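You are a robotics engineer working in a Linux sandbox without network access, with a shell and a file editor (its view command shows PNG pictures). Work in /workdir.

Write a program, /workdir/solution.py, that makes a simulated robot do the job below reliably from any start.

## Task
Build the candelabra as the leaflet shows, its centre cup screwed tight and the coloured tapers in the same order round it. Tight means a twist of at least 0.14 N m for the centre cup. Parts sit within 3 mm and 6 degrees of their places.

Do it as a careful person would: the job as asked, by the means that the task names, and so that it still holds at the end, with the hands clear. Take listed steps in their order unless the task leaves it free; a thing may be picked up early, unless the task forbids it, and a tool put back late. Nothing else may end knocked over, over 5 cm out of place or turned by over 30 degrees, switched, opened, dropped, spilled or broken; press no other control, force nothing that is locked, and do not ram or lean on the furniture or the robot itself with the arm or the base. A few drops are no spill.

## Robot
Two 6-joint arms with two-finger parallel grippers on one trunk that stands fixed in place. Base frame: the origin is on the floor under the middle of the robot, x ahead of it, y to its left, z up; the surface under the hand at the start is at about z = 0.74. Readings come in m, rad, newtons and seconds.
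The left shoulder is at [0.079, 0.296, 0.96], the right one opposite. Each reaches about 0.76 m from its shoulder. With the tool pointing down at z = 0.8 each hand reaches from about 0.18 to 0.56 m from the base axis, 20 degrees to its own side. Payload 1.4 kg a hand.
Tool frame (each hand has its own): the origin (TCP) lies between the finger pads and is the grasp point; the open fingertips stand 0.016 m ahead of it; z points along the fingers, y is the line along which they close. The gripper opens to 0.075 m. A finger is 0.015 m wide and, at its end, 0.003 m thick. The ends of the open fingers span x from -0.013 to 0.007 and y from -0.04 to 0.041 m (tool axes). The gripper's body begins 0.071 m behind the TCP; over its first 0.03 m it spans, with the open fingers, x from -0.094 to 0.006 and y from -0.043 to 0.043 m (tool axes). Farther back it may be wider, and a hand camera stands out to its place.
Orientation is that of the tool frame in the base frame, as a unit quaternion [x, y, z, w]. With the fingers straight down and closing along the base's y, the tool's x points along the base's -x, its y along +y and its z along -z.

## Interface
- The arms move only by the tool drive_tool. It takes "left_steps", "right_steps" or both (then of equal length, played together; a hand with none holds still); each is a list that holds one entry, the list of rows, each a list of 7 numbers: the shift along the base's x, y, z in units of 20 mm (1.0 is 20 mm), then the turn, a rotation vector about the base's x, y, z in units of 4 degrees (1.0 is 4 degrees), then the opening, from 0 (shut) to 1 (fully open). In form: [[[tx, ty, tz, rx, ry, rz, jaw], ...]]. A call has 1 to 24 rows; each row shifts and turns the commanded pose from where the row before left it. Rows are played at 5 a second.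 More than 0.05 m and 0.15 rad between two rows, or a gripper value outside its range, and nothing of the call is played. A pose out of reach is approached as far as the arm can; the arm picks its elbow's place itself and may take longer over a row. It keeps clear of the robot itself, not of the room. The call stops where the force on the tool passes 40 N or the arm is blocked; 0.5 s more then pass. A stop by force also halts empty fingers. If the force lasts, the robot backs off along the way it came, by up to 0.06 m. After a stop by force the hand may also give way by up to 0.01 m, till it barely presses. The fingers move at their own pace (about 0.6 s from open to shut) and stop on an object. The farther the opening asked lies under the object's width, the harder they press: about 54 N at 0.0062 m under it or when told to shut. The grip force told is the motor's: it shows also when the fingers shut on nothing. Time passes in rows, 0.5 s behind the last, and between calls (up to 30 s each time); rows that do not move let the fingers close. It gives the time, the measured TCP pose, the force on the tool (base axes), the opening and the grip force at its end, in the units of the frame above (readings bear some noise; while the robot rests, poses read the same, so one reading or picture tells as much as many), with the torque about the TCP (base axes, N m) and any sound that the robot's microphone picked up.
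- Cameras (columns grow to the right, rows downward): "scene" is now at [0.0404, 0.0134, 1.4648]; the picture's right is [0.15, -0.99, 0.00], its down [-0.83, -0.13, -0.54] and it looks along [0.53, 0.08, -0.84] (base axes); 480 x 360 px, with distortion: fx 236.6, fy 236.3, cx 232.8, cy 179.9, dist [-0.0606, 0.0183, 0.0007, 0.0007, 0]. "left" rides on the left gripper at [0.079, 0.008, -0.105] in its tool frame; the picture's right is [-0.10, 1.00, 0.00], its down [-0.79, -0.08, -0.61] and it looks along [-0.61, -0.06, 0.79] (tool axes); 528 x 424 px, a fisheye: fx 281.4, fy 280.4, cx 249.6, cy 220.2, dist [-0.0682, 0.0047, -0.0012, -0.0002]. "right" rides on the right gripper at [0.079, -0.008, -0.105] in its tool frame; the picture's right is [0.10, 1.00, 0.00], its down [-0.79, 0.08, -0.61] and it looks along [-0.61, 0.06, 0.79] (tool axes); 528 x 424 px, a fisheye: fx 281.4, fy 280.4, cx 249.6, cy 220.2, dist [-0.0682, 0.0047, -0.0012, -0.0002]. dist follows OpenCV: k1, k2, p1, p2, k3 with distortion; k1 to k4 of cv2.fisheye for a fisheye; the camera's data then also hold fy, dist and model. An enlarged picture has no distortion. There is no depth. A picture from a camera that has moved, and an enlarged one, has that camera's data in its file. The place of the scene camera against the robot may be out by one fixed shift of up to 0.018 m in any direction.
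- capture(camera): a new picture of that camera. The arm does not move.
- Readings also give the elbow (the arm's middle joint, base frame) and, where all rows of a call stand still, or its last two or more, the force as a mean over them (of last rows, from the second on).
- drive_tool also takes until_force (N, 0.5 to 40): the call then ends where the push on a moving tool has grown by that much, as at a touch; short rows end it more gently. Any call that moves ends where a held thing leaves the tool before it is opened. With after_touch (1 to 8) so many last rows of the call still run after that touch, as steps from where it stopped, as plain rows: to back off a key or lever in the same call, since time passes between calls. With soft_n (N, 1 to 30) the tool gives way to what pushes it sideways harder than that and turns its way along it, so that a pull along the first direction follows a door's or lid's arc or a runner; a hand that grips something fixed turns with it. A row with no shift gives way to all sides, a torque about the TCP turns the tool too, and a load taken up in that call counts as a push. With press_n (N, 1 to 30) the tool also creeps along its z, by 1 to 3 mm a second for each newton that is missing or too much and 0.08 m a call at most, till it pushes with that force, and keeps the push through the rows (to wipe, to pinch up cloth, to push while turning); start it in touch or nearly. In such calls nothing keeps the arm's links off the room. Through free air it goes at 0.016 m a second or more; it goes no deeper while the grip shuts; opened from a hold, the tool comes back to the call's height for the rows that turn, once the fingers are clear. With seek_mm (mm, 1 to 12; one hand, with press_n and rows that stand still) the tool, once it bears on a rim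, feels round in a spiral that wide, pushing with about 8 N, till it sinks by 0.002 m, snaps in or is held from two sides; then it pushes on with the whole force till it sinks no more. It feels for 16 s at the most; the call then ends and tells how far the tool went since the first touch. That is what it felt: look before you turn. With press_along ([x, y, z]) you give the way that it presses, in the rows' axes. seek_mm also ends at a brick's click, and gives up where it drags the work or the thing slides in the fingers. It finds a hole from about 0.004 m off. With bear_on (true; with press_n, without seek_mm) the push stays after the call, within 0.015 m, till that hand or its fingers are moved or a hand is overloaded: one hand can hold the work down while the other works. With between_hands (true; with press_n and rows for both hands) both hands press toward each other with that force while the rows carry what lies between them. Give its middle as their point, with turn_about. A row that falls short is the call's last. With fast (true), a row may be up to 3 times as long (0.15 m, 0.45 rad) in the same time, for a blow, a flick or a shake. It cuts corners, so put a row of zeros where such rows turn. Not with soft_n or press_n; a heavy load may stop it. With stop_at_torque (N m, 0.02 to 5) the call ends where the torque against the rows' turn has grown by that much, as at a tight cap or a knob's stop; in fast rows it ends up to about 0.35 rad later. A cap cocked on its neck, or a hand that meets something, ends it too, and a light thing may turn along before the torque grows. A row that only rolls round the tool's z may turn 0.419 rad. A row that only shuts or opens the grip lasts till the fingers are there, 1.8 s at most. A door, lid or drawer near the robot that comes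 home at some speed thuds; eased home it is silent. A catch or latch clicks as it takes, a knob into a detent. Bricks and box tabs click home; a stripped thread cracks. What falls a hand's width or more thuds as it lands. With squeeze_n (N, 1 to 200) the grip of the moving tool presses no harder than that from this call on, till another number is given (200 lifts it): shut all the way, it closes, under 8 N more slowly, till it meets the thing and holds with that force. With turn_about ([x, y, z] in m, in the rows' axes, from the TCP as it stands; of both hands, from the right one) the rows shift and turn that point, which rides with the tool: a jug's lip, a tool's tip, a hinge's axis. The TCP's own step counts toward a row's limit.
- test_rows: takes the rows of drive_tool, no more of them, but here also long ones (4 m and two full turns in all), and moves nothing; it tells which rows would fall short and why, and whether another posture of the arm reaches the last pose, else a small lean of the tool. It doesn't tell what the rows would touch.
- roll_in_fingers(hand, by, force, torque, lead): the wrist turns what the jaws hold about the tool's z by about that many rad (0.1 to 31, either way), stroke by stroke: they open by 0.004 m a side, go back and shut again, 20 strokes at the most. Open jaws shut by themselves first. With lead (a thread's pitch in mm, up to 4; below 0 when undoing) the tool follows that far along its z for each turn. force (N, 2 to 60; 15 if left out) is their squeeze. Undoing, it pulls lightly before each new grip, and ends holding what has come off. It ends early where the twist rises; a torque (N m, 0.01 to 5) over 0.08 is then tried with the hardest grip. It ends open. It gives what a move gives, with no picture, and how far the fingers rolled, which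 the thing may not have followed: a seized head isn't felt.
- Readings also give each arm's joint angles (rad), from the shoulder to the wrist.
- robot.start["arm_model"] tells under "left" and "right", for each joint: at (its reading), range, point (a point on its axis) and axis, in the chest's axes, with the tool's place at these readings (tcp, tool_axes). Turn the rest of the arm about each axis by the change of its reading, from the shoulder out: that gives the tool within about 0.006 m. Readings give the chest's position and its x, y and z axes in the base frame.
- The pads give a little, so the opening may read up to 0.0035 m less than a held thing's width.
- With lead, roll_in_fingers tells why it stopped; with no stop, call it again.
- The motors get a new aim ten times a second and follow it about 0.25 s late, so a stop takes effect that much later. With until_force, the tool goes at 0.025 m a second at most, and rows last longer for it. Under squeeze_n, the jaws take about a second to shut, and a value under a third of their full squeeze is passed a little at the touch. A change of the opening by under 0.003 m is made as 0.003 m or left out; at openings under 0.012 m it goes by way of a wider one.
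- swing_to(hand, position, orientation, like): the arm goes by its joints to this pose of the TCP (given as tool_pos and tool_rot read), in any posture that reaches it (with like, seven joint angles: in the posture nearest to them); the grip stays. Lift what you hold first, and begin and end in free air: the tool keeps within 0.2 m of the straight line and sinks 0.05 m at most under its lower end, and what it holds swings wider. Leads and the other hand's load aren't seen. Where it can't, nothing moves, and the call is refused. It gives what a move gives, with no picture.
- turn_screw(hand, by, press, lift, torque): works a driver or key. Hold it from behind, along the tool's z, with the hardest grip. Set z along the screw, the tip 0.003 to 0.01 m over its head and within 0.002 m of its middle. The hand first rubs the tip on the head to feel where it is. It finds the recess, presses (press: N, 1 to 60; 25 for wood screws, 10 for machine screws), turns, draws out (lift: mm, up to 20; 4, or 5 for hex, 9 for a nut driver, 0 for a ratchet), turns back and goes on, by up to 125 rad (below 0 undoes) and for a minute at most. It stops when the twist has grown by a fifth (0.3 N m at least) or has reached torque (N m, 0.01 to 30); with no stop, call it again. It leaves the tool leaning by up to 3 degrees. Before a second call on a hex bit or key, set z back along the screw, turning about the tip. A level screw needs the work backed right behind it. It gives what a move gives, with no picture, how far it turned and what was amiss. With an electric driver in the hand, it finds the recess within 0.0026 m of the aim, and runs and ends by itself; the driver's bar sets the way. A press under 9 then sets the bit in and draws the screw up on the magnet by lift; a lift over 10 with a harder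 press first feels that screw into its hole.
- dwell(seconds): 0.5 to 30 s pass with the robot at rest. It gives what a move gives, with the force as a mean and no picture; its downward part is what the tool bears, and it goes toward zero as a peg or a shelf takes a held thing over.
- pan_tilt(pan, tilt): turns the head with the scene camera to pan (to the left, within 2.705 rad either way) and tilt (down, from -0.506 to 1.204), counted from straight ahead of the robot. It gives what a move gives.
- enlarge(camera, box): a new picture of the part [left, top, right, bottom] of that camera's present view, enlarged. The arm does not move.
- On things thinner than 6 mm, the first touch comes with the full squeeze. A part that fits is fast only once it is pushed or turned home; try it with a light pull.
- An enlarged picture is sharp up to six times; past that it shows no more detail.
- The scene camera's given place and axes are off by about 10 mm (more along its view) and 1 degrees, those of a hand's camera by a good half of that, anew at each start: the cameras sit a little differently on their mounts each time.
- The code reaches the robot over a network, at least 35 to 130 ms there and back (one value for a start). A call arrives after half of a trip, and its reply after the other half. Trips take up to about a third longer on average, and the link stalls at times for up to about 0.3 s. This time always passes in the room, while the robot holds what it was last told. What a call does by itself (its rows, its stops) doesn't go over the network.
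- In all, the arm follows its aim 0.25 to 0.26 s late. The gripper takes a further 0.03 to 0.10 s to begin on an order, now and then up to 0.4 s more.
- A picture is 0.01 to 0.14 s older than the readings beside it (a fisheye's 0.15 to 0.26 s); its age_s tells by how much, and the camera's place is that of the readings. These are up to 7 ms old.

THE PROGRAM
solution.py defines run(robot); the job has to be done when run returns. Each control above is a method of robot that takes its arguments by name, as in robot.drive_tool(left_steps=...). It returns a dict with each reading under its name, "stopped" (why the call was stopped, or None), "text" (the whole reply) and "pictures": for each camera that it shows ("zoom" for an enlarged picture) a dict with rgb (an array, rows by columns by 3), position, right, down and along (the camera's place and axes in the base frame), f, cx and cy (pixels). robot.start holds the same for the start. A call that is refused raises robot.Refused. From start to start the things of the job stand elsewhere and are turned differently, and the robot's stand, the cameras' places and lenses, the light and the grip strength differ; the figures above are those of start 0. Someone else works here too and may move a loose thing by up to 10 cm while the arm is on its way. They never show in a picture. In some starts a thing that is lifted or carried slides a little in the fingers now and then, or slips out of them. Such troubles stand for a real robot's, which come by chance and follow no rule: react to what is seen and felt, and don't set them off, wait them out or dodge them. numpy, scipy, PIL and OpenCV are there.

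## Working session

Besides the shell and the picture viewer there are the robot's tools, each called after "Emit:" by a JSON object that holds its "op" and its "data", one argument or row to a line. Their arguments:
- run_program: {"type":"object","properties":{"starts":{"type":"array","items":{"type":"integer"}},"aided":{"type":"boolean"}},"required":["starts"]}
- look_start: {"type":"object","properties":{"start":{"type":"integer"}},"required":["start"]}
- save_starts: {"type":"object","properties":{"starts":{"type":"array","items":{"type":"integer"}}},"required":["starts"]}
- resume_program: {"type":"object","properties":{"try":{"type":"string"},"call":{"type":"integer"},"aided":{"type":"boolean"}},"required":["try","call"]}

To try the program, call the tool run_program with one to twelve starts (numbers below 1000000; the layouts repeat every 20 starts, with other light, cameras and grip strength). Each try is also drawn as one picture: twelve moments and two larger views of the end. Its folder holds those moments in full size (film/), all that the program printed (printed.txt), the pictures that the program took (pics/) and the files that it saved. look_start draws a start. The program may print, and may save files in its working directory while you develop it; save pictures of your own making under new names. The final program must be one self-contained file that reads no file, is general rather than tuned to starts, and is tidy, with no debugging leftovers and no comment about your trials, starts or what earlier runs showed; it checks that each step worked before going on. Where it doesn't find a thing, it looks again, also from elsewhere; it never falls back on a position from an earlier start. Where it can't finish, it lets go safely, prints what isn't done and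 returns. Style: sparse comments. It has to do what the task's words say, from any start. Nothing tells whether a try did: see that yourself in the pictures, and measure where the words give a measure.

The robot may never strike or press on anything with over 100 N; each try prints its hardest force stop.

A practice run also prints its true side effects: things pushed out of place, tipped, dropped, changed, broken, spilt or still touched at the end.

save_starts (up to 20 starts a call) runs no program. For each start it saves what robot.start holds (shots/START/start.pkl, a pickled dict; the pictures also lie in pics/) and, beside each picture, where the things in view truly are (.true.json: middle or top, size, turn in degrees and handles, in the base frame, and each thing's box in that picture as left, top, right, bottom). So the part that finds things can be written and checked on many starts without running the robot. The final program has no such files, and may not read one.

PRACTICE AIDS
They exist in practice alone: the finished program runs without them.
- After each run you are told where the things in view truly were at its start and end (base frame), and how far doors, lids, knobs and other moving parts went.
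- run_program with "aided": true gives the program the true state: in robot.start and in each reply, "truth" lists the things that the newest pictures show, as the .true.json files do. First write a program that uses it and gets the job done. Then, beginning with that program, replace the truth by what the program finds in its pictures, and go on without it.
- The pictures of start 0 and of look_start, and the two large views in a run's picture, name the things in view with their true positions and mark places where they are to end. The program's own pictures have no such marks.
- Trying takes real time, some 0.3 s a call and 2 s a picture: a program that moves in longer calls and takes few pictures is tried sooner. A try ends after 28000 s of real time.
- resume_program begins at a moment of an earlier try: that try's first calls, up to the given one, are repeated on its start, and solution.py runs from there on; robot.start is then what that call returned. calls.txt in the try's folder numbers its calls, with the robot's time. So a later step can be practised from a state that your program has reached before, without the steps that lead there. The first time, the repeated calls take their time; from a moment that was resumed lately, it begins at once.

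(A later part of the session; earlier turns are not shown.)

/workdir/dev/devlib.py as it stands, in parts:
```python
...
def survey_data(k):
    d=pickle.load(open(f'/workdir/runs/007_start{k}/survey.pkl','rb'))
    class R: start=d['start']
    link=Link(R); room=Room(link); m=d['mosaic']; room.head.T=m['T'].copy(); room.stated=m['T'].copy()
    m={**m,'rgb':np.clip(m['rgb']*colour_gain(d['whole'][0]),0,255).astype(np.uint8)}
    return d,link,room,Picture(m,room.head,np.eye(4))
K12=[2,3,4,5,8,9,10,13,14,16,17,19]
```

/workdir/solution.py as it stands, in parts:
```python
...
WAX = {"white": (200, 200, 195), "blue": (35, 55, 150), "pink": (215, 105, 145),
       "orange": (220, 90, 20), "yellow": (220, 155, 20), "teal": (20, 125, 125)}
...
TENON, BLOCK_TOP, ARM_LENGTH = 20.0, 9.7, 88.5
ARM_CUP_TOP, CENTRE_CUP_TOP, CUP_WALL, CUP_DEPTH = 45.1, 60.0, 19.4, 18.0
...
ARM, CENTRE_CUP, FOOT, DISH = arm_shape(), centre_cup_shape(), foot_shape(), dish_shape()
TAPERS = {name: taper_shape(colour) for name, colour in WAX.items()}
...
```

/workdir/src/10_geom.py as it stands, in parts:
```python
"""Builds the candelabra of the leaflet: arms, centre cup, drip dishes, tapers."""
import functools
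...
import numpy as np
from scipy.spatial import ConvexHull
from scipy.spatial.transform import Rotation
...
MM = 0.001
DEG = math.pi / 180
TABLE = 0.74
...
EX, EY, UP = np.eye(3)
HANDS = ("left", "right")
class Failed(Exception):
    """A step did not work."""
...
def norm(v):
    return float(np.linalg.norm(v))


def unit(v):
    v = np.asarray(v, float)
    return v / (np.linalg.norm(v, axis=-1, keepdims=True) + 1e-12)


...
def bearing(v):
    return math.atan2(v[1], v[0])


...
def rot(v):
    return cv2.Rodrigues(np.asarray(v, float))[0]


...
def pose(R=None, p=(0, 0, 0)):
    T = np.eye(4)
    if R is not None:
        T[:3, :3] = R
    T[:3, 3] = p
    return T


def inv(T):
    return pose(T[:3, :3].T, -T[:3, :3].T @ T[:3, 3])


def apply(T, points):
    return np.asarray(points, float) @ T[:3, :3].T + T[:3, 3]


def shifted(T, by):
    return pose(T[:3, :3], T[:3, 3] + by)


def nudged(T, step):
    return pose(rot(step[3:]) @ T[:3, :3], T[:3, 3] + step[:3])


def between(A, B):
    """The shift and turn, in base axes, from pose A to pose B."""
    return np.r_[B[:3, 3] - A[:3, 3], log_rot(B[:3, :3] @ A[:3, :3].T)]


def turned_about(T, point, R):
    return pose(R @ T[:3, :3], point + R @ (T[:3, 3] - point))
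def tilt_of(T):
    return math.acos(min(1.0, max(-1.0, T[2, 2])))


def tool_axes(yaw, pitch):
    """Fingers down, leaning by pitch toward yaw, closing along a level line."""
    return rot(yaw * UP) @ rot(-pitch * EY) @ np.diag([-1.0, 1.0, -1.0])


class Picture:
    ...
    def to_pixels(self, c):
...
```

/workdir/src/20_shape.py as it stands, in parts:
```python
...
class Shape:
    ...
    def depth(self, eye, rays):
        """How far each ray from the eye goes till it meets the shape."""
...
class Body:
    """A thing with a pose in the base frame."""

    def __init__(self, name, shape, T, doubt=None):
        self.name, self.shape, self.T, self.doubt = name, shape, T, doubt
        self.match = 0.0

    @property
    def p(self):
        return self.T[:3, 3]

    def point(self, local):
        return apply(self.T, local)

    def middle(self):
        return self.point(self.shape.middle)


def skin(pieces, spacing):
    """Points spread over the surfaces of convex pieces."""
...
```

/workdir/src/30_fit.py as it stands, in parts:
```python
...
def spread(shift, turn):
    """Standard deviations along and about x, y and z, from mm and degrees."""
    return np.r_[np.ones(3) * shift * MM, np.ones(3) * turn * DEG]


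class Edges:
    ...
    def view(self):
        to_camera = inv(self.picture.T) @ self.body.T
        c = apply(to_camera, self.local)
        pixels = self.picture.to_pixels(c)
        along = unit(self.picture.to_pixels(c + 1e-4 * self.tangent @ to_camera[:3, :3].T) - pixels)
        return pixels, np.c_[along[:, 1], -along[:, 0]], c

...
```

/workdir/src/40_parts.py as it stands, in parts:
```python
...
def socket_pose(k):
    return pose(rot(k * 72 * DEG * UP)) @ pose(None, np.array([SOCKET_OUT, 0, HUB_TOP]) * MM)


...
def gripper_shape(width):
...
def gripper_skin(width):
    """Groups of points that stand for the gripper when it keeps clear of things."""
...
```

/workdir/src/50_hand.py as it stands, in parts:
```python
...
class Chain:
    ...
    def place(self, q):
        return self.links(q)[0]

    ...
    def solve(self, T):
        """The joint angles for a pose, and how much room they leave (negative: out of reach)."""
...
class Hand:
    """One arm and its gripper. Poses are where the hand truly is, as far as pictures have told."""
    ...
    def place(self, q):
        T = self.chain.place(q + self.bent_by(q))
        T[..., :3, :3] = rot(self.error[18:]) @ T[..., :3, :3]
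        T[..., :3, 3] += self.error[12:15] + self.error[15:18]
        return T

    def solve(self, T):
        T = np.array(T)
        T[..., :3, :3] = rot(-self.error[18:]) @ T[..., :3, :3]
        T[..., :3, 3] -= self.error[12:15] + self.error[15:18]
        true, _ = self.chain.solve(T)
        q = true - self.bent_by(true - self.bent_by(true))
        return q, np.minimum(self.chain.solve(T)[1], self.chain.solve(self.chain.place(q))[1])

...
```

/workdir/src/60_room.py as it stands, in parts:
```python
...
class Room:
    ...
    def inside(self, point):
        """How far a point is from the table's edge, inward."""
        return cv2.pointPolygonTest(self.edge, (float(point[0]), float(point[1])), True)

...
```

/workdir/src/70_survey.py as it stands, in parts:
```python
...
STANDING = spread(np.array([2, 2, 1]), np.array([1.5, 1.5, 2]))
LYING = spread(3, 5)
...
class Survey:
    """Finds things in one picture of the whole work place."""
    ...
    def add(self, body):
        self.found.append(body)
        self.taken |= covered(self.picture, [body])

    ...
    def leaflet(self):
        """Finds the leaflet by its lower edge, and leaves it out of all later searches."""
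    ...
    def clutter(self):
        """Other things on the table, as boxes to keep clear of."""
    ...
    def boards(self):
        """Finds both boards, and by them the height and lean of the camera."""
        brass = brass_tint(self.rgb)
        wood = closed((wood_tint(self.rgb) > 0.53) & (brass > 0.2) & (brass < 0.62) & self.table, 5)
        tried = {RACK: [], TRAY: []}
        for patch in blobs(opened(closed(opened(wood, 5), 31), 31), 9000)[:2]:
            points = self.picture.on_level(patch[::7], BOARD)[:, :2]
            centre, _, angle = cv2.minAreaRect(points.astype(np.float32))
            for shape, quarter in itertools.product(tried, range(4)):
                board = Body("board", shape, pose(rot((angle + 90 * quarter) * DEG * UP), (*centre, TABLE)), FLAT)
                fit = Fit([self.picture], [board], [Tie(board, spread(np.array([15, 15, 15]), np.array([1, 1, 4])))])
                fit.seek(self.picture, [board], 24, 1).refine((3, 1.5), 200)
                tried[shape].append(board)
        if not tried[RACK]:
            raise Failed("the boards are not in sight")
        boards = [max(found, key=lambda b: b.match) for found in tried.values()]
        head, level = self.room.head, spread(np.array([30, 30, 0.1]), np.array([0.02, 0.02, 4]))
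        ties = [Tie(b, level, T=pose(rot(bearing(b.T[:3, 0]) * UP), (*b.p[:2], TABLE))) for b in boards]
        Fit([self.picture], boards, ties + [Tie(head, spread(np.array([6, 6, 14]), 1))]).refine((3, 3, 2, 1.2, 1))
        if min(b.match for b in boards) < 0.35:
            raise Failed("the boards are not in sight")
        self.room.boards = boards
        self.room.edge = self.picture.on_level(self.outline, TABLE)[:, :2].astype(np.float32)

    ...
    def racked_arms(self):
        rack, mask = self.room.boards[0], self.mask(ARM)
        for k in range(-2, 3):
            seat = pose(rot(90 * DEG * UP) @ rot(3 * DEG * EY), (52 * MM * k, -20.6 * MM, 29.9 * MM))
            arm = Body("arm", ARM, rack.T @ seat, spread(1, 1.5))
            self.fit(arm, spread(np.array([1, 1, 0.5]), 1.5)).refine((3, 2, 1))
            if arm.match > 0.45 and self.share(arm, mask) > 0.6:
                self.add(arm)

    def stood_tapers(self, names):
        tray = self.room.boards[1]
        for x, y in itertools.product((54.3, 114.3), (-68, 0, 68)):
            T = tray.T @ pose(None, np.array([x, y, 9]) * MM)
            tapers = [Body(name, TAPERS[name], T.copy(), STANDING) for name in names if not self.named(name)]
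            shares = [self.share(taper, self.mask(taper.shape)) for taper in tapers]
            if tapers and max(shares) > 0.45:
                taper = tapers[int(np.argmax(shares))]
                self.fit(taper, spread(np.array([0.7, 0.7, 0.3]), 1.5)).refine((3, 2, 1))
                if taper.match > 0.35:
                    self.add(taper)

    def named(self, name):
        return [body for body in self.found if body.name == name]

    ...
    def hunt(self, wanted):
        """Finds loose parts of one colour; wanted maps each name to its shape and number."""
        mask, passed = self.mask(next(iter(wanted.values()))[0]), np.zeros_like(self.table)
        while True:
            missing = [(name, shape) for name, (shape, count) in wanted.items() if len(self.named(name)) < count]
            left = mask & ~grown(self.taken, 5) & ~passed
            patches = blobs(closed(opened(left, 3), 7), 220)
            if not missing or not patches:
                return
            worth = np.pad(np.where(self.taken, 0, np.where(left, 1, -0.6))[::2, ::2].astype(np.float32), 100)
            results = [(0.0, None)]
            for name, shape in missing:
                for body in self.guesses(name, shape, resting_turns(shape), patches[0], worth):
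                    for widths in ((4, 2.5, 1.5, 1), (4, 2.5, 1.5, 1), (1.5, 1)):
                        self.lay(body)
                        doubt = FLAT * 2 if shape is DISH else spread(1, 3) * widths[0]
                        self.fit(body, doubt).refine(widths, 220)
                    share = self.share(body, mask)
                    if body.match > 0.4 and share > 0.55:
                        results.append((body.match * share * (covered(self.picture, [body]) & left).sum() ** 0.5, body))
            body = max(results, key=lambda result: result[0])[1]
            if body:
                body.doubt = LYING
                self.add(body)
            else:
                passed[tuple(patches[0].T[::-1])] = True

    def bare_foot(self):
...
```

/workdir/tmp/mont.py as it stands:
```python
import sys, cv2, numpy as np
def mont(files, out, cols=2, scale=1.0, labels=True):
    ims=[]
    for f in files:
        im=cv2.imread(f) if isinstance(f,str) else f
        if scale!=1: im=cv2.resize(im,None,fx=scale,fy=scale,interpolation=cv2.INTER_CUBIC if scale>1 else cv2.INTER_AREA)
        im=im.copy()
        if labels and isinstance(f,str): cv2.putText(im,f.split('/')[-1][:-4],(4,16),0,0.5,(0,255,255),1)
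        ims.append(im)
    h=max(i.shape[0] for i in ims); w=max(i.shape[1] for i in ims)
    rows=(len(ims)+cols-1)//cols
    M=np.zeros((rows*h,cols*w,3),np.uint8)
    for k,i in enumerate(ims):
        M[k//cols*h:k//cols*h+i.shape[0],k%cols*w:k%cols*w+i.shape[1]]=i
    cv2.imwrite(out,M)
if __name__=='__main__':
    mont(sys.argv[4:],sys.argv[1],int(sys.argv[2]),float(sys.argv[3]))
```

```bash
cd /workdir && python3 - <<'E'
s=open('src/10_geom.py').read()
s=s.replace("from scipy.spatial import ConvexHull","from scipy.optimize import linear_sum_assignment\nfrom scipy.sparse.csgraph import dijkstra\nfrom scipy.spatial import ConvexHull")
s=s.replace('''def shifted(T, by):
    return pose(T[:3, :3], T[:3, 3] + by)
''','''def shifted(T, by):
    T = np.array(T)
    T[..., :3, 3] += by
    return T


def backed(T, by):
    """A hand's pose, drawn back along its fingers."""
    return shifted(T, -by * T[..., :3, 2])


def levelled(T, z):
    return pose(rot(bearing(T[:3, 0]) * UP), (*T[:2, 3], z))
''')
open('src/10_geom.py','w').write(s)
s=open('src/20_shape.py').read()
s=s.replace('''    """A thing with a pose in the base frame."""

    def __init__(self, name, shape, T, doubt=None):
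        self.name, self.shape, self.T, self.doubt = name, shape, T, doubt
        self.match = 0.0
''','''    """A thing with a pose in the base frame; one that sits on another has its seat there."""

    def __init__(self, name, shape, T, doubt=None, on=None, seat=None):
        self.name, self.shape, self.T, self.doubt = name, shape, T, doubt
        self.on, self.seat, self.match = on, seat, 0.0
''')
open('src/20_shape.py','w').write(s)
s=open('src/70_survey.py').read()
s=s.replace("T=pose(rot(bearing(b.T[:3, 0]) * UP), (*b.p[:2], TABLE)))","T=levelled(b.T, TABLE))")
s=s.replace('''        self.room.boards = boards
''','''        for board in boards:
            board.seat = levelled(board.T, TABLE)
        self.room.boards = boards
''')
s=s.replace('''arm = Body("arm", ARM, rack.T @ seat, spread(1, 1.5))''','''arm = Body("arm", ARM, rack.T @ seat, spread(1, 2), rack, seat)''')
s=s.replace('''            T = tray.T @ pose(None, np.array([x, y, 9]) * MM)
            tapers = [Body(name, TAPERS[name], T.copy(), STANDING) for name in names if not self.named(name)]''','''            seat = pose(None, np.array([x, y, 9]) * MM)
            tapers = [Body(name, TAPERS[name], tray.T @ seat, spread(1, 2), tray, seat) for name in names if not self.named(name)]''')
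s=s.replace("body.doubt = LYING\n","body.doubt = STANDING if tilt_of(body.T) < 2 * DEG else LYING\n")
open('src/70_survey.py','w').write(s)
E
cat > src/80_plan.py <<'E'
# ---------------------------------------------------------------- choosing holds and ways

PAD = np.array([-0.5, 0, 10]) * MM
SPINS = np.array([pose(rot(a * DEG * UP)) for a in range(0, 360, 15)])


class Kind:
    """How a sort of part is held and put in; holds are hand poses in the part's frame, by lean and by spin."""

    def __init__(self, shape, axis, heights, leans, width, opening, squeeze, entry=0.0, tip=0.0):
        self.shape, self.axis, self.tip = shape, axis * MM * EX, tip * MM * UP
        self.width, self.opening, self.squeeze, self.entry = width * MM, opening * MM, squeeze, entry * MM
        self.round, self.skin = axis == 0, skin(shape.pieces, 9 * MM)
        self.fingers = gripper_skin(opening)
        turns = [(z, tool_axes(0, lean * DEG)) for z in heights for lean in leans]
        rows = np.array([pose(R, z * MM * UP - R @ PAD) for z, R in turns])
        self.holds = pose(None, self.axis) @ SPINS @ rows[:, None]
        self.merit = np.ones(self.holds.shape[:2]) * (0.8 + 0.2 * np.cos(np.arccos(-rows[:, 2:3, 2]) - 0.4) ** 2)


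CUP_GRIP = 9.2
ARM_KIND = Kind(ARM, ARM_LENGTH, [ARM_CUP_TOP - CUP_GRIP], range(-45, 106, 15), 27.5, 46, 200, TENON, -TENON)
ARM_KIND.merit *= 0.75 + 0.25 * ARM_KIND.holds[..., 0, 1] ** 2
CUP_KIND = Kind(CENTRE_CUP, 0, [CENTRE_CUP_TOP - CUP_GRIP], range(-45, 106, 15), 27.5, 48, 200, 10)
DISH_KIND = Kind(DISH, 0, [10.5], range(-30, 61, 15), 55, 73, 25, CUP_WALL)
TAPER_KIND = Kind(TAPERS["white"], 0, [55, 75], range(-30, 106, 15), 20, 42, 25, CUP_DEPTH)
FOOT_KIND = Kind(FOOT, 0, [76], range(0, 61, 15), 64.2, 75, 200)
KINDS = {"arm": ARM_KIND, "centre cup": CUP_KIND, "dish": DISH_KIND, "foot": FOOT_KIND, **dict.fromkeys(WAX, TAPER_KIND)}


class Place:
    """Where on the candelabra a part belongs."""

    def __init__(self, name, on, seat):
        self.name, self.on, self.seat, self.part = name, on, seat, None

    @property
    def T(self):
        return self.on.T @ self.seat


class Planner:
    """Rates holds by reach and by clearance, from 0 (not possible) to 1, and finds ways between them."""

    STANDOFF, RISE, HOVER = 70 * MM, 35 * MM, 25 * MM

    def __init__(self, room):
        self.room, self.random = room, np.random.default_rng(0)

    def obstacles(self, *but):
        room = self.room
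        return [b for b in room.parts + room.boards + room.fixtures + [room.trunk] if b not in but]

    def ease(self, hand, kind, stages, but):
        stages = np.stack(stages, -3)
        score = np.clip((hand.solve(stages)[1].min(-1) - 0.03) / 0.3, 0, 1) ** 0.5
        good = score > 0
        if good.any():
            things, ground = self.room.gaps(stages[good], kind.fingers, self.obstacles(*but), 16 * MM)
            gap = np.minimum(things, 4 * ground + 2 * MM).reshape(-1, stages.shape[-3]).min(1)
            score[good] *= np.clip((gap - 2.5 * MM) / (13.5 * MM), 0, 1) ** 0.7
        return score

    def to_take(self, hand, part):
        kind = KINDS[part.name]
        P = part.T @ kind.holds
        stages = [P, backed(P, self.STANDOFF / 2), backed(P, self.STANDOFF), shifted(P, self.RISE * UP)]
        return self.ease(hand, kind, stages, [part])

    def to_put(self, hand, part, T, holds):
        kind = KINDS[part.name]
        P = T @ holds
        stages = [P, shifted(P, (kind.entry + self.HOVER) * UP), backed(P, self.STANDOFF / 2), backed(P, self.STANDOFF * 0.8)]
        return self.ease(hand, kind, stages, [part])

    def in_view(self, hand, kind):
        """How well the camera of a hand sees the leading end of what it holds, for each hold."""
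        ends = kind.tip + np.array([(0, 0, 0), (-20, 0, 0), (0, 0, 20)]) * MM * (not kind.round)
        points = (np.linalg.inv(kind.holds) @ np.c_[ends, np.ones(3)].T)[..., :3, :].swapaxes(-1, -2)
        pixels = hand.view.to_pixels(apply(inv(hand.view.mount), points))
        rays = (points - hand.view.mount[:3, 3]).reshape(-1, 3)
        hidden = gripper_shape(round(kind.width / MM)).depth(hand.view.mount[:3, 3], unit(rays)) < np.linalg.norm(rays, axis=1)
        clear = ~hidden.reshape(pixels.shape[:-1]) * (0.5 * hand.view.holds(pixels, 25) + 0.5 * hand.view.holds(pixels, 60))
        return clear.mean(-1)

    def moves(self, hand, parts, places):
        """For each part and place: the best score and its hold."""
        kind = KINDS[parts[0].name]
        merit = kind.merit * self.in_view(hand, kind)
        takes = [self.to_take(hand, part) for part in parts]
        puts = [self.to_put(hand, parts[0], place.T, kind.holds) * merit for place in places]
        scores, holds = np.zeros((len(parts), len(places))), {}
        for (i, take), (j, put) in itertools.product(enumerate(takes), enumerate(puts)):
            if places[j].name == parts[i].name:
                both = take * (put.max(1, keepdims=True) if kind.round else put)
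                best = np.unravel_index(both.argmax(), both.shape)
                scores[i, j], holds[i, j] = both[best], kind.holds[best]
        return scores, holds

    def clearance(self, hand, postures):
        poses = hand.place(postures)
        groups = gripper_skin(round(hand.width / MM))
        if hand.held:
            groups = groups + [apply(hand.grip, KINDS[hand.held.name].skin)]
        return np.minimum(*self.room.gaps(poses, groups, self.obstacles(hand.held), 35 * MM)), poses[:, :3, 3]

    def route(self, hand, goal):
        """Postures that lead a hand to a pose, keeping well clear of things except near both ends."""
        last, room = hand.solve(goal)
        if room < -0.02:
            raise Failed(f"the {hand.side} hand can't reach there")
        ends = np.array([hand.q, last])
        end_gaps, end_points = self.clearance(hand, ends)

        def clear(postures):
            gaps, points = self.clearance(hand, postures)
            away = np.linalg.norm(points[:, None] - end_points, axis=2)
            return gaps >= np.minimum((end_gaps - 2 * MM + 0.25 * away).min(1), 32 * MM)

        def free(a, b):
            postures = np.linspace(a, b, int(abs(b - a).max() / 0.025) + 3)[1:-1]
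            return clear(postures[1::4]).all() and clear(postures).all()

        nodes = ends
        for count in (0, 40, 80, 160):
            if count:
                share = np.clip(self.random.uniform(-0.6, 1.6, (count, 1)), 0, 1)
                poses = hand.place(ends[0] + share * (ends[1] - ends[0]))
                inward = unit((hand.chain.base - poses[:, :3, 3]) * (1, 1, 0))
                up, pull = self.random.uniform((0, -0.03), (0.2, 0.14), (count, 2)).T[..., None]
                postures, room = hand.solve(shifted(poses, up * UP + pull * inward))
                postures = postures[room > 0.05]
                nodes = np.vstack([nodes, postures[clear(postures)]])
            lengths = np.linalg.norm((nodes[:, None] - nodes) * (1, 1, 1, 0.7, 0.7, 0.3), axis=2) + 0.05
            checked = set()
            for _ in range(count + 1):
                cost, before = dijkstra(lengths, indices=1, return_predecessors=True)
                if not np.isfinite(cost[0]):
                    break
                path = [0]
                while path[-1] != 1:
                    path.append(before[path[-1]])
                for a, b in zip(path, path[1:]):
                    if (a, b) not in checked and not free(nodes[a], nodes[b]):
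                        lengths[a, b] = lengths[b, a] = 0
                        break
                    checked.add((a, b))
                else:
                    return nodes[path[1:]]
        raise Failed(f"no way was found for the {hand.side} hand")
E
cat >> dev/devlib.py <<'E'
def surveyed(k):
    f=f'/workdir/tmp/sv{k}.pkl'
    d,link,room,pic=survey_data(k)
    s=Survey(room,pic); s.boards(); card=s.leaflet(); s.racked_arms(); s.stood_tapers(WAX); s.bare_foot()
    s.hunt({'arm':(ARM,5),'centre cup':(CENTRE_CUP,1)}); s.hunt({'dish':(DISH,6)})
    room.parts=s.found; room.fixtures=[card]+s.clutter()
    return link,room,[Hand(link,x) for x in HANDS]
E
cat > tmp/t5.py <<'E'
exec(open('/workdir/dev/devlib.py').read())
for k in K12:
    link,room,(L,R)=surveyed(k); pl=Planner(room); foot=[b for b in room.parts if b.name=='foot'][0]; arms=[b for b in room.parts if b.name=='arm']
    t=time.time(); print(k,'foot',foot.p[:2].round(2),'take foot %.2f %.2f'%(pl.to_take(L,foot).max(),pl.to_take(R,foot).max()),'arms',[(b.p[:2].round(2),int(tilt_of(b.T)/DEG),round(pl.to_take(L,b).max(),2)) for b in arms],'%.1f'%(time.time()-t))
    for y in (0.0,0.05):
        x=next(x for x in np.arange(.3,.6,.005) if room.inside((x,y))>0.085); out=[]
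        for yaw in (0,24,48):
            foot.T=pose(rot(yaw*DEG*UP),(x,y,TABLE)); t=time.time()
            sc,_=pl.moves(L,arms,[Place('arm',foot,socket_pose(j)) for j in range(5)])
            r,c=linear_sum_assignment(-np.log(sc+1e-3)); out.append(np.sort(sc[r,c]).round(2)[:3])
        print('    x %.3f y %.2f'%(x,y),*out,'%.1f'%(time.time()-t))
E
python3 tmp/t5.py 2>&1 | sed 's/array//g; s/np.float64//g'
```

```text
2 foot [0.5  0.05] take foot 1.00 1.00 arms [(([0.37, 0.39]), 2, (1.0)), (([0.42, 0.39]), 1, (1.0)), (([0.47, 0.39]), 1, (1.0)), (([0.52, 0.39]), 1, (1.0)), (([0.65, 0.33]), 44, (0.79))] 0.3
    x 0.380 y 0.00 [0.33 0.48 0.76] [0.46 0.48 0.68] [0.49 0.61 0.68] 0.4
    x 0.380 y 0.05 [0.48 0.58 0.78] [0.49 0.51 0.68] [0.43 0.67 0.93] 0.4
3 foot [0.53 0.08] take foot 1.00 1.00 arms [(([0.36, 0.31]), 2, (1.0)), (([0.41, 0.31]), 1, (1.0)), (([0.46, 0.31]), 1, (1.0)), (([0.51, 0.31]), 2, (1.0)), (([0.62, 0.46]), 10, (1.0))] 0.3
    x 0.345 y 0.00 [0.48 0.66 0.83] [0.39 0.56 0.66] [0.45 0.49 0.93] 0.4
    x 0.345 y 0.05 [0.51 0.66 0.83] [0.49 0.56 0.93] [0.44 0.56 0.98] 0.4
4 foot [0.5  0.05] take foot 1.00 1.00 arms [(([0.45, 0.35]), 1, (1.0)), (([0.5 , 0.35]), 2, (1.0)), (([0.55, 0.35]), 1, (1.0)), (([0.6 , 0.34]), 4, (0.78)), (([0.55, 0.48]), 10, (0.59))] 0.3
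    x 0.375 y 0.00 [0.15 0.52 0.77] [0.17 0.46 0.77] [0.11 0.48 0.73] 0.4
    x 0.375 y 0.05 [0.14 0.52 0.77] [0.17 0.53 0.77] [0.07 0.5  0.77] 0.5
5 foot [0.46 0.16] take foot 1.00 1.00 arms [(([0.34, 0.48]), 2, (1.0)), (([0.44, 0.48]), 1, (1.0)), (([0.49, 0.48]), 1, (1.0)), (([0.54, 0.48]), 1, (1.0)), (([0.54, 0.3 ]), 45, (1.0))] 0.3
    x 0.335 y 0.00 [0.36 0.69 0.84] [0.27 0.76 0.78] [0.32 0.78 0.82] 0.4
    x 0.335 y 0.05 [0.36 0.69 0.76] [0.35 0.78 0.92] [0.4  0.78 0.86] 0.4
8 foot [0.52 0.13] take foot 1.00 1.00 arms [(([0.41, 0.35]), 1, (1.0)), (([0.46, 0.36]), 1, (1.0)), (([0.52, 0.36]), 1, (1.0)), (([0.57, 0.37]), 1, (1.0)), (([0.26, 0.37]), 89, (1.0))] 0.3
    x 0.325 y 0.00 [0.5  0.7  0.96] [0.34 0.76 0.82] [0.37 0.39 0.98] 0.4
    x 0.325 y 0.05 [0.5  0.7  0.96] [0.45 0.81 0.93] [0.39 0.52 0.98] 0.4
9 foot [0.44 0.16] take foot 1.00 1.00 arms [(([0.39, 0.44]), 2, (1.0)), (([0.44, 0.44]), 1, (1.0)), (([0.5 , 0.45]), 1, (1.0)), (([0.55, 0.45]), 1, (1.0)), (([0.35, 0.29]), 65, (1.0))] 0.3
    x 0.330 y 0.00 [0.46 0.61 0.67] [0.33 0.34 0.76] [0.31 0.45 0.89] 0.4
    x 0.330 y 0.05 [0.46 0.47 0.76] [0.44 0.61 0.93] [0.45 0.46 0.88] 0.4
10 foot [0.52 0.07] take foot 1.00 1.00 arms [(([0.41, 0.36]), 1, (1.0)), (([0.46, 0.36]), 1, (1.0)), (([0.51, 0.36]), 2, (1.0)), (([0.32, 0.36]), 46, (1.0)), (([0.62, 0.32]), 10, (1.0))] 0.3
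    x 0.340 y 0.00 [0.68 0.81 0.96] [0.57 0.76 0.78] [0.46 0.96 0.96] 0.4
    x 0.340 y 0.05 [0.68 0.81 0.96] [0.67 0.78 0.92] [0.48 0.96 0.98] 0.4
13 foot [0.46 0.13] take foot 1.00 1.00 arms [(([0.3, 0.4]), 2, (1.0)), (([0.35, 0.4 ]), 2, (1.0)), (([0.4, 0.4]), 2, (1.0)), (([0.52, 0.57]), 88, (1.0)), (([0.57, 0.25]), 11, (1.0))] 0.3
    x 0.320 y 0.00 [0.   0.71 0.96] [0.   0.59 0.81] [0.   0.49 0.97] 0.4
    x 0.320 y 0.05 [0.   0.79 0.97] [0.   0.77 0.93] [0.   0.69 0.97] 0.4
14 foot [0.49 0.01] take foot 1.00 1.00 arms [(([0.42, 0.29]), 2, (1.0)), (([0.47, 0.29]), 2, (1.0)), (([0.52, 0.28]), 2, (1.0)), (([0.67, 0.36]), 91, (0.0)), (([0.3 , 0.35]), 61, (0.5))] 0.2
    x 0.365 y 0.00 [0.   0.32 0.97] [0.   0.1  0.66] [0.   0.16 0.96] 0.4
    x 0.365 y 0.05 [0.   0.26 1.  ] [0.   0.09 0.78] [0.   0.03 0.96] 0.4
16 foot [0.5  0.19] take foot 1.00 1.00 arms [(([0.45, 0.46]), 1, (1.0)), (([0.5 , 0.46]), 1, (1.0)), (([0.55, 0.46]), 1, (1.0)), (([0.4 , 0.42]), 71, (1.0)), (([0.68, 0.49]), 10, (0.0))] 0.2
    x 0.390 y 0.00 [0.   0.8  0.97] [0.   0.69 0.91] [0.   0.76 0.93] 0.4
    x 0.390 y 0.05 [0.   0.8  0.98] [0.   0.61 0.93] [0.   0.88 0.93] 0.4
17 foot [0.52 0.02] take foot 1.00 1.00 arms [(([0.35, 0.33]), 2, (1.0)), (([0.41, 0.33]), 2, (1.0)), (([0.46, 0.32]), 2, (1.0)), (([0.33, 0.18]), 68, (0.66)), (([0.62, 0.28]), 12, (1.0))] 0.3
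    x 0.330 y 0.00 [0.   0.71 0.97] [0.   0.47 0.76] [0.01 0.48 0.48] 0.4
    x 0.330 y 0.05 [0.   0.71 0.97] [0.   0.62 0.93] [0.   0.53 0.98] 0.4
19 foot [0.5  0.13] take foot 1.00 1.00 arms [(([0.48, 0.42]), 1, (1.0)), (([0.53, 0.43]), 1, (1.0)), (([0.58, 0.43]), 1, (1.0)), (([0.63, 0.43]), 1, (0.6)), (([0.34, 0.48]), 11, (1.0))] 0.2
    x 0.390 y 0.00 [0.43 0.45 0.46] [0.45 0.46 0.71] [0.45 0.5  0.5 ] 0.4
    x 0.390 y 0.05 [0.44 0.45 0.6 ] [0.3  0.6  0.93] [0.45 0.56 0.61] 0.4
```

```bash
cd /workdir && cat > tmp/t6.py <<'E'
exec(open('/workdir/dev/devlib.py').read())
order=['blue','pink','orange','yellow','teal']
for k in K12:
  print(k)
  for y,yaw in ((0.0,0),(0.0,36),(0.04,0),(0.04,36)):
    link,room,(L,R)=surveyed(k) if (y,yaw)==(0,0) else (link,room,(L,R))
    if (y,yaw)==(0,0): keep=[(b,b.T.copy()) for b in room.parts]
    for b,T in keep: b.T=T.copy()
    pl=Planner(room); N=lambda n:[b for b in room.parts if b.name==n]; foot=N('foot')[0]; arms=N('arm'); cup=N('centre cup')[0]
    x=next(x for x in np.arange(.3,.6,.005) if room.inside((x,y))>0.085); foot.T=pose(rot(yaw*DEG*UP),(x,y,TABLE))
    for j,a in enumerate(arms): a.T=foot.T@socket_pose(j)
    T=foot.T@pose(None,(0,0,.098)); tk=pl.to_take(L,cup).max(1); pt=pl.to_put(L,cup,T,CUP_KIND.holds); ptr=pl.to_put(R,cup,T,CUP_KIND.holds)
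    s='  x %.3f y %.2f cup take %.2f put %.2f (%d) right %.2f'%(x,y,tk[3],pt[3].max(),(pt[3]>0).sum(),ptr[3].max()); cup.T=T
    def step(parts,places,mode):
        out=[]
        while places:
            sc,_=pl.moves(R,parts,places); r,c=linear_sum_assignment(-np.log(sc+1e-3))
            key=[(sc[i,j]>0.25)*(1+norm(places[j].T[:2,3]-R.chain.base[:2]))+0.01*sc[i,j] if mode else sc[i,j] for i,j in zip(r,c)]
            n=int(np.argmax(key)); i,j=r[n],c[n]; out.append(sc[i,j]); parts.pop(i).T=places.pop(j).T
        return np.array(out).round(2)
    s+=' dishes %.2f'%step(N('dish'),[Place('dish',a,pose(None,np.array([ARM_LENGTH,0,ARM_CUP_TOP-CUP_WALL])*MM)) for a in arms]+[Place('dish',cup,pose(None,(0,0,.0406)))],0).min()
    s+=' white %.2f'%step(N('white'),[Place('white',cup,pose(None,(0,0,.042)))],0)[0]
    keep2=[(b,b.T.copy()) for b in room.parts]; res=[]
    for off in (0,2):
        for b,T in keep2: b.T=T.copy()
        res.append(step([N(n)[0] for n in order],[Place(order[(off-j)%5],a,pose(None,np.array([ARM_LENGTH,0,ARM_CUP_TOP-CUP_DEPTH])*MM)) for j,a in enumerate(arms)],1))
    print(s,*res)
E
python3 tmp/t6.py 2>&1 | cut -c1-170
```

```text
2
  x 0.380 y 0.00 cup take 1.00 put 0.53 (5) right 0.53 dishes 0.28 white 1.00 [0.97 1.   1.   0.97 1.  ] [0.74 1.   1.   1.   1.  ]
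  x 0.380 y 0.00 cup take 1.00 put 0.58 (6) right 0.57 dishes 0.64 white 1.00 [0.97 1.   0.97 1.   1.  ] [0.97 0.97 1.   1.   1.  ]
  x 0.380 y 0.04 cup take 1.00 put 0.73 (12) right 0.19 dishes 0.30 white 1.00 [0.97 0.97 1.   0.97 1.  ] [0.97 0.97 1.   1.   1.  ]
  x 0.380 y 0.04 cup take 1.00 put 0.71 (12) right 0.10 dishes 0.72 white 1.00 [0.86 0.97 0.97 1.   1.  ] [0.93 0.97 1.   1.   1.  ]
3
  x 0.345 y 0.00 cup take 1.00 put 0.71 (12) right 0.71 dishes 0.34 white 1.00 [1. 1. 1. 1. 1.] [1. 1. 1. 1. 1.]
  x 0.345 y 0.00 cup take 1.00 put 0.73 (12) right 0.72 dishes 0.30 white 1.00 [0.97 1.   1.   1.   1.  ] [0.97 1.   1.   1.   1.  ]
  x 0.345 y 0.04 cup take 1.00 put 0.83 (16) right 0.54 dishes 0.74 white 1.00 [0.97 1.   1.   1.   1.  ] [0.97 1.   1.   1.   1.  ]
  x 0.345 y 0.04 cup take 1.00 put 0.83 (16) right 0.47 dishes 0.78 white 1.00 [0.97 1.   1.   1.   1.  ] [0.97 1.   1.   1.   1.  ]
4
  x 0.375 y 0.00 cup take 1.00 put 0.56 (7) right 0.56 dishes 0.00 white 1.00 [0.97 1.   1.   1.   1.  ] [0.81 1.   1.   1.   1.  ]
  x 0.375 y 0.00 cup take 1.00 put 0.60 (6) right 0.60 dishes 0.00 white 1.00 [0.97 1.   1.   1.   1.  ] [0.97 0.97 1.   1.   1.  ]
  x 0.375 y 0.04 cup take 1.00 put 0.75 (14) right 0.28 dishes 0.13 white 1.00 [0.97 0.97 1.   1.   1.  ] [0.97 0.97 1.   1.   1.  ]
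  x 0.375 y 0.04 cup take 1.00 put 0.73 (14) right 0.26 dishes 0.15 white 1.00 [0.86 0.99 1.   1.   1.  ] [0.93 0.97 1.   1.   1.  ]
5
  x 0.335 y 0.00 cup take 1.00 put 0.75 (16) right 0.75 dishes 0.00 white 1.00 [0.81 1.   1.   0.97 1.  ] [0.64 1.   1.   1.   0.97]
  x 0.335 y 0.00 cup take 1.00 put 0.76 (16) right 0.75 dishes 0.00 white 1.00 [1.   0.89 0.97 1.   1.  ] [1.   0.34 1.   1.   0.97]
  x 0.335 y 0.04 cup take 1.00 put 0.85 (17) right 0.59 dishes 0.00 white 1.00 [0.97 1.   1.   0.97 1.  ] [0.42 1.   1.   1.   1.  ]
  x 0.335 y 0.04 cup take 1.00 put 0.86 (16) right 0.53 dishes 0.00 white 1.00 [0.97 0.69 0.97 1.   1.  ] [0.97 0.64 1.   1.   1.  ]
8
  x 0.325 y 0.00 cup take 1.00 put 0.78 (16) right 0.78 dishes 0.55 white 1.00 [1. 1. 1. 1. 1.] [1. 1. 1. 1. 1.]
  x 0.325 y 0.00 cup take 1.00 put 0.78 (16) right 0.78 dishes 0.55 white 1.00 [1. 1. 1. 1. 1.] [1. 1. 1. 1. 1.]
  x 0.325 y 0.04 cup take 1.00 put 0.87 (17) right 0.63 dishes 0.71 white 1.00 [0.97 1.   1.   1.   1.  ] [0.97 1.   1.   1.   1.  ]
  x 0.325 y 0.04 cup take 1.00 put 0.86 (16) right 0.59 dishes 0.72 white 1.00 [0.97 1.   1.   1.   1.  ] [0.97 1.   1.   1.   1.  ]
9
  x 0.330 y 0.00 cup take 1.00 put 0.76 (16) right 0.76 dishes 0.00 white 1.00 [1. 1. 1. 1. 1.] [1. 1. 1. 1. 1.]
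  x 0.330 y 0.00 cup take 1.00 put 0.77 (16) right 0.76 dishes 0.00 white 1.00 [1. 1. 1. 1. 1.] [1.   0.93 1.   1.   1.  ]
  x 0.330 y 0.04 cup take 1.00 put 0.86 (17) right 0.61 dishes 0.00 white 1.00 [0.97 1.   1.   1.   1.  ] [0.72 1.   1.   1.   1.  ]
  x 0.330 y 0.04 cup take 1.00 put 0.87 (16) right 0.56 dishes 0.00 white 1.00 [0.97 1.   1.   1.   1.  ] [0.97 1.   1.   1.   1.  ]
10
  x 0.340 y 0.00 cup take 1.00 put 0.73 (13) right 0.73 dishes 0.00 white 1.00 [1. 1. 1. 1. 1.] [1. 1. 1. 1. 1.]
  x 0.340 y 0.00 cup take 1.00 put 0.75 (13) right 0.74 dishes 0.00 white 1.00 [1. 1. 1. 1. 1.] [1. 1. 1. 1. 1.]
  x 0.340 y 0.04 cup take 1.00 put 0.84 (17) right 0.57 dishes 0.52 white 1.00 [0.97 1.   1.   1.   1.  ] [0.97 1.   1.   1.   1.  ]
  x 0.340 y 0.04 cup take 1.00 put 0.85 (16) right 0.51 dishes 0.66 white 1.00 [0.97 1.   1.   1.   1.  ] [0.97 1.   1.   1.   1.  ]
13
  x 0.320 y 0.00 cup take 1.00 put 0.80 (16) right 0.80 dishes 0.00 white 1.00 [1. 1. 1. 1. 1.] [1. 1. 1. 1. 1.]
  x 0.320 y 0.00 cup take 1.00 put 0.80 (16) right 0.79 dishes 0.00 white 1.00 [1. 1. 1. 1. 1.] [1.   0.93 1.   1.   1.  ]
  x 0.320 y 0.04 cup take 1.00 put 0.88 (17) right 0.65 dishes 0.00 white 1.00 [0.97 1.   1.   1.   1.  ] [0.83 1.   1.   1.   1.  ]
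  x 0.320 y 0.04 cup take 1.00 put 0.87 (16) right 0.62 dishes 0.37 white 1.00 [0.97 1.   1.   1.   1.  ] [0.97 1.   1.   1.   1.  ]
14
  x 0.365 y 0.00 cup take 1.00 put 0.62 (8) right 0.62 dishes 0.75 white 1.00 [0.97 1.   1.   1.   1.  ] [0.97 1.   1.   1.   1.  ]
  x 0.365 y 0.00 cup take 1.00 put 0.65 (8) right 0.66 dishes 0.75 white 1.00 [0.97 1.   1.   1.   1.  ] [0.97 1.   1.   1.   1.  ]
  x 0.365 y 0.04 cup take 1.00 put 0.78 (16) right 0.40 dishes 0.57 white 1.00 [0.97 0.97 1.   1.   1.  ] [0.97 0.97 1.   1.   1.  ]
  x 0.365 y 0.04 cup take 1.00 put 0.77 (17) right 0.40 dishes 0.37 white 1.00 [0.91 1.   1.   1.   1.  ] [0.97 1.   1.   1.   1.  ]
16
  x 0.390 y 0.00 cup take 1.00 put 0.50 (5) right 0.49 dishes 0.00 white 1.00 [0.93 0.78 0.97 0.97 1.  ] [0.4  0.97 0.78 0.97 0.97]
  x 0.390 y 0.00 cup take 1.00 put 0.52 (4) right 0.51 dishes 0.00 white 1.00 [0.88 0.72 0.97 0.97 1.  ] [0.97 0.97 0.97 0.51 0.72]
  x 0.390 y 0.04 cup take 1.00 put 0.70 (10) right 0.00 dishes 0.00 white 1.00 [0.97 0.97 0.97 0.97 1.  ] [0.97 0.97 0.3  0.97 0.99]
  x 0.390 y 0.04 cup take 1.00 put 0.67 (10) right 0.00 dishes 0.00 white 1.00 [0.84 0.76 0.97 0.97 1.  ] [0.93 0.97 0.97 0.51 0.97]
17
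  x 0.330 y 0.00 cup take 1.00 put 0.76 (16) right 0.76 dishes 0.72 white 1.00 [1. 1. 1. 1. 1.] [1. 1. 1. 1. 1.]
  x 0.330 y 0.00 cup take 1.00 put 0.77 (16) right 0.76 dishes 0.81 white 1.00 [1. 1. 1. 1. 1.] [1. 1. 1. 1. 1.]
  x 0.330 y 0.04 cup take 1.00 put 0.86 (17) right 0.61 dishes 0.74 white 1.00 [0.97 1.   1.   1.   1.  ] [0.97 1.   1.   1.   1.  ]
  x 0.330 y 0.04 cup take 1.00 put 0.86 (16) right 0.56 dishes 0.74 white 1.00 [0.97 1.   1.   1.   1.  ] [0.97 1.   1.   1.   1.  ]
19
  x 0.390 y 0.00 cup take 1.00 put 0.49 (5) right 0.49 dishes 0.00 white 1.00 [0.97 0.97 1.   0.97 1.  ] [0.4  0.97 0.97 1.   1.  ]
  x 0.390 y 0.00 cup take 1.00 put 0.53 (5) right 0.51 dishes 0.21 white 1.00 [0.88 1.   0.97 1.   1.  ] [0.97 0.4  1.   0.97 1.  ]
  x 0.390 y 0.04 cup take 1.00 put 0.71 (10) right 0.00 dishes 0.18 white 1.00 [0.97 0.97 1.   0.97 1.  ] [0.4  0.97 0.97 1.   1.  ]
  x 0.390 y 0.04 cup take 1.00 put 0.67 (10) right 0.00 dishes 0.24 white 1.00 [0.85 0.97 0.97 1.   1.  ] [0.93 0.97 1.   0.97 1.  ]
```

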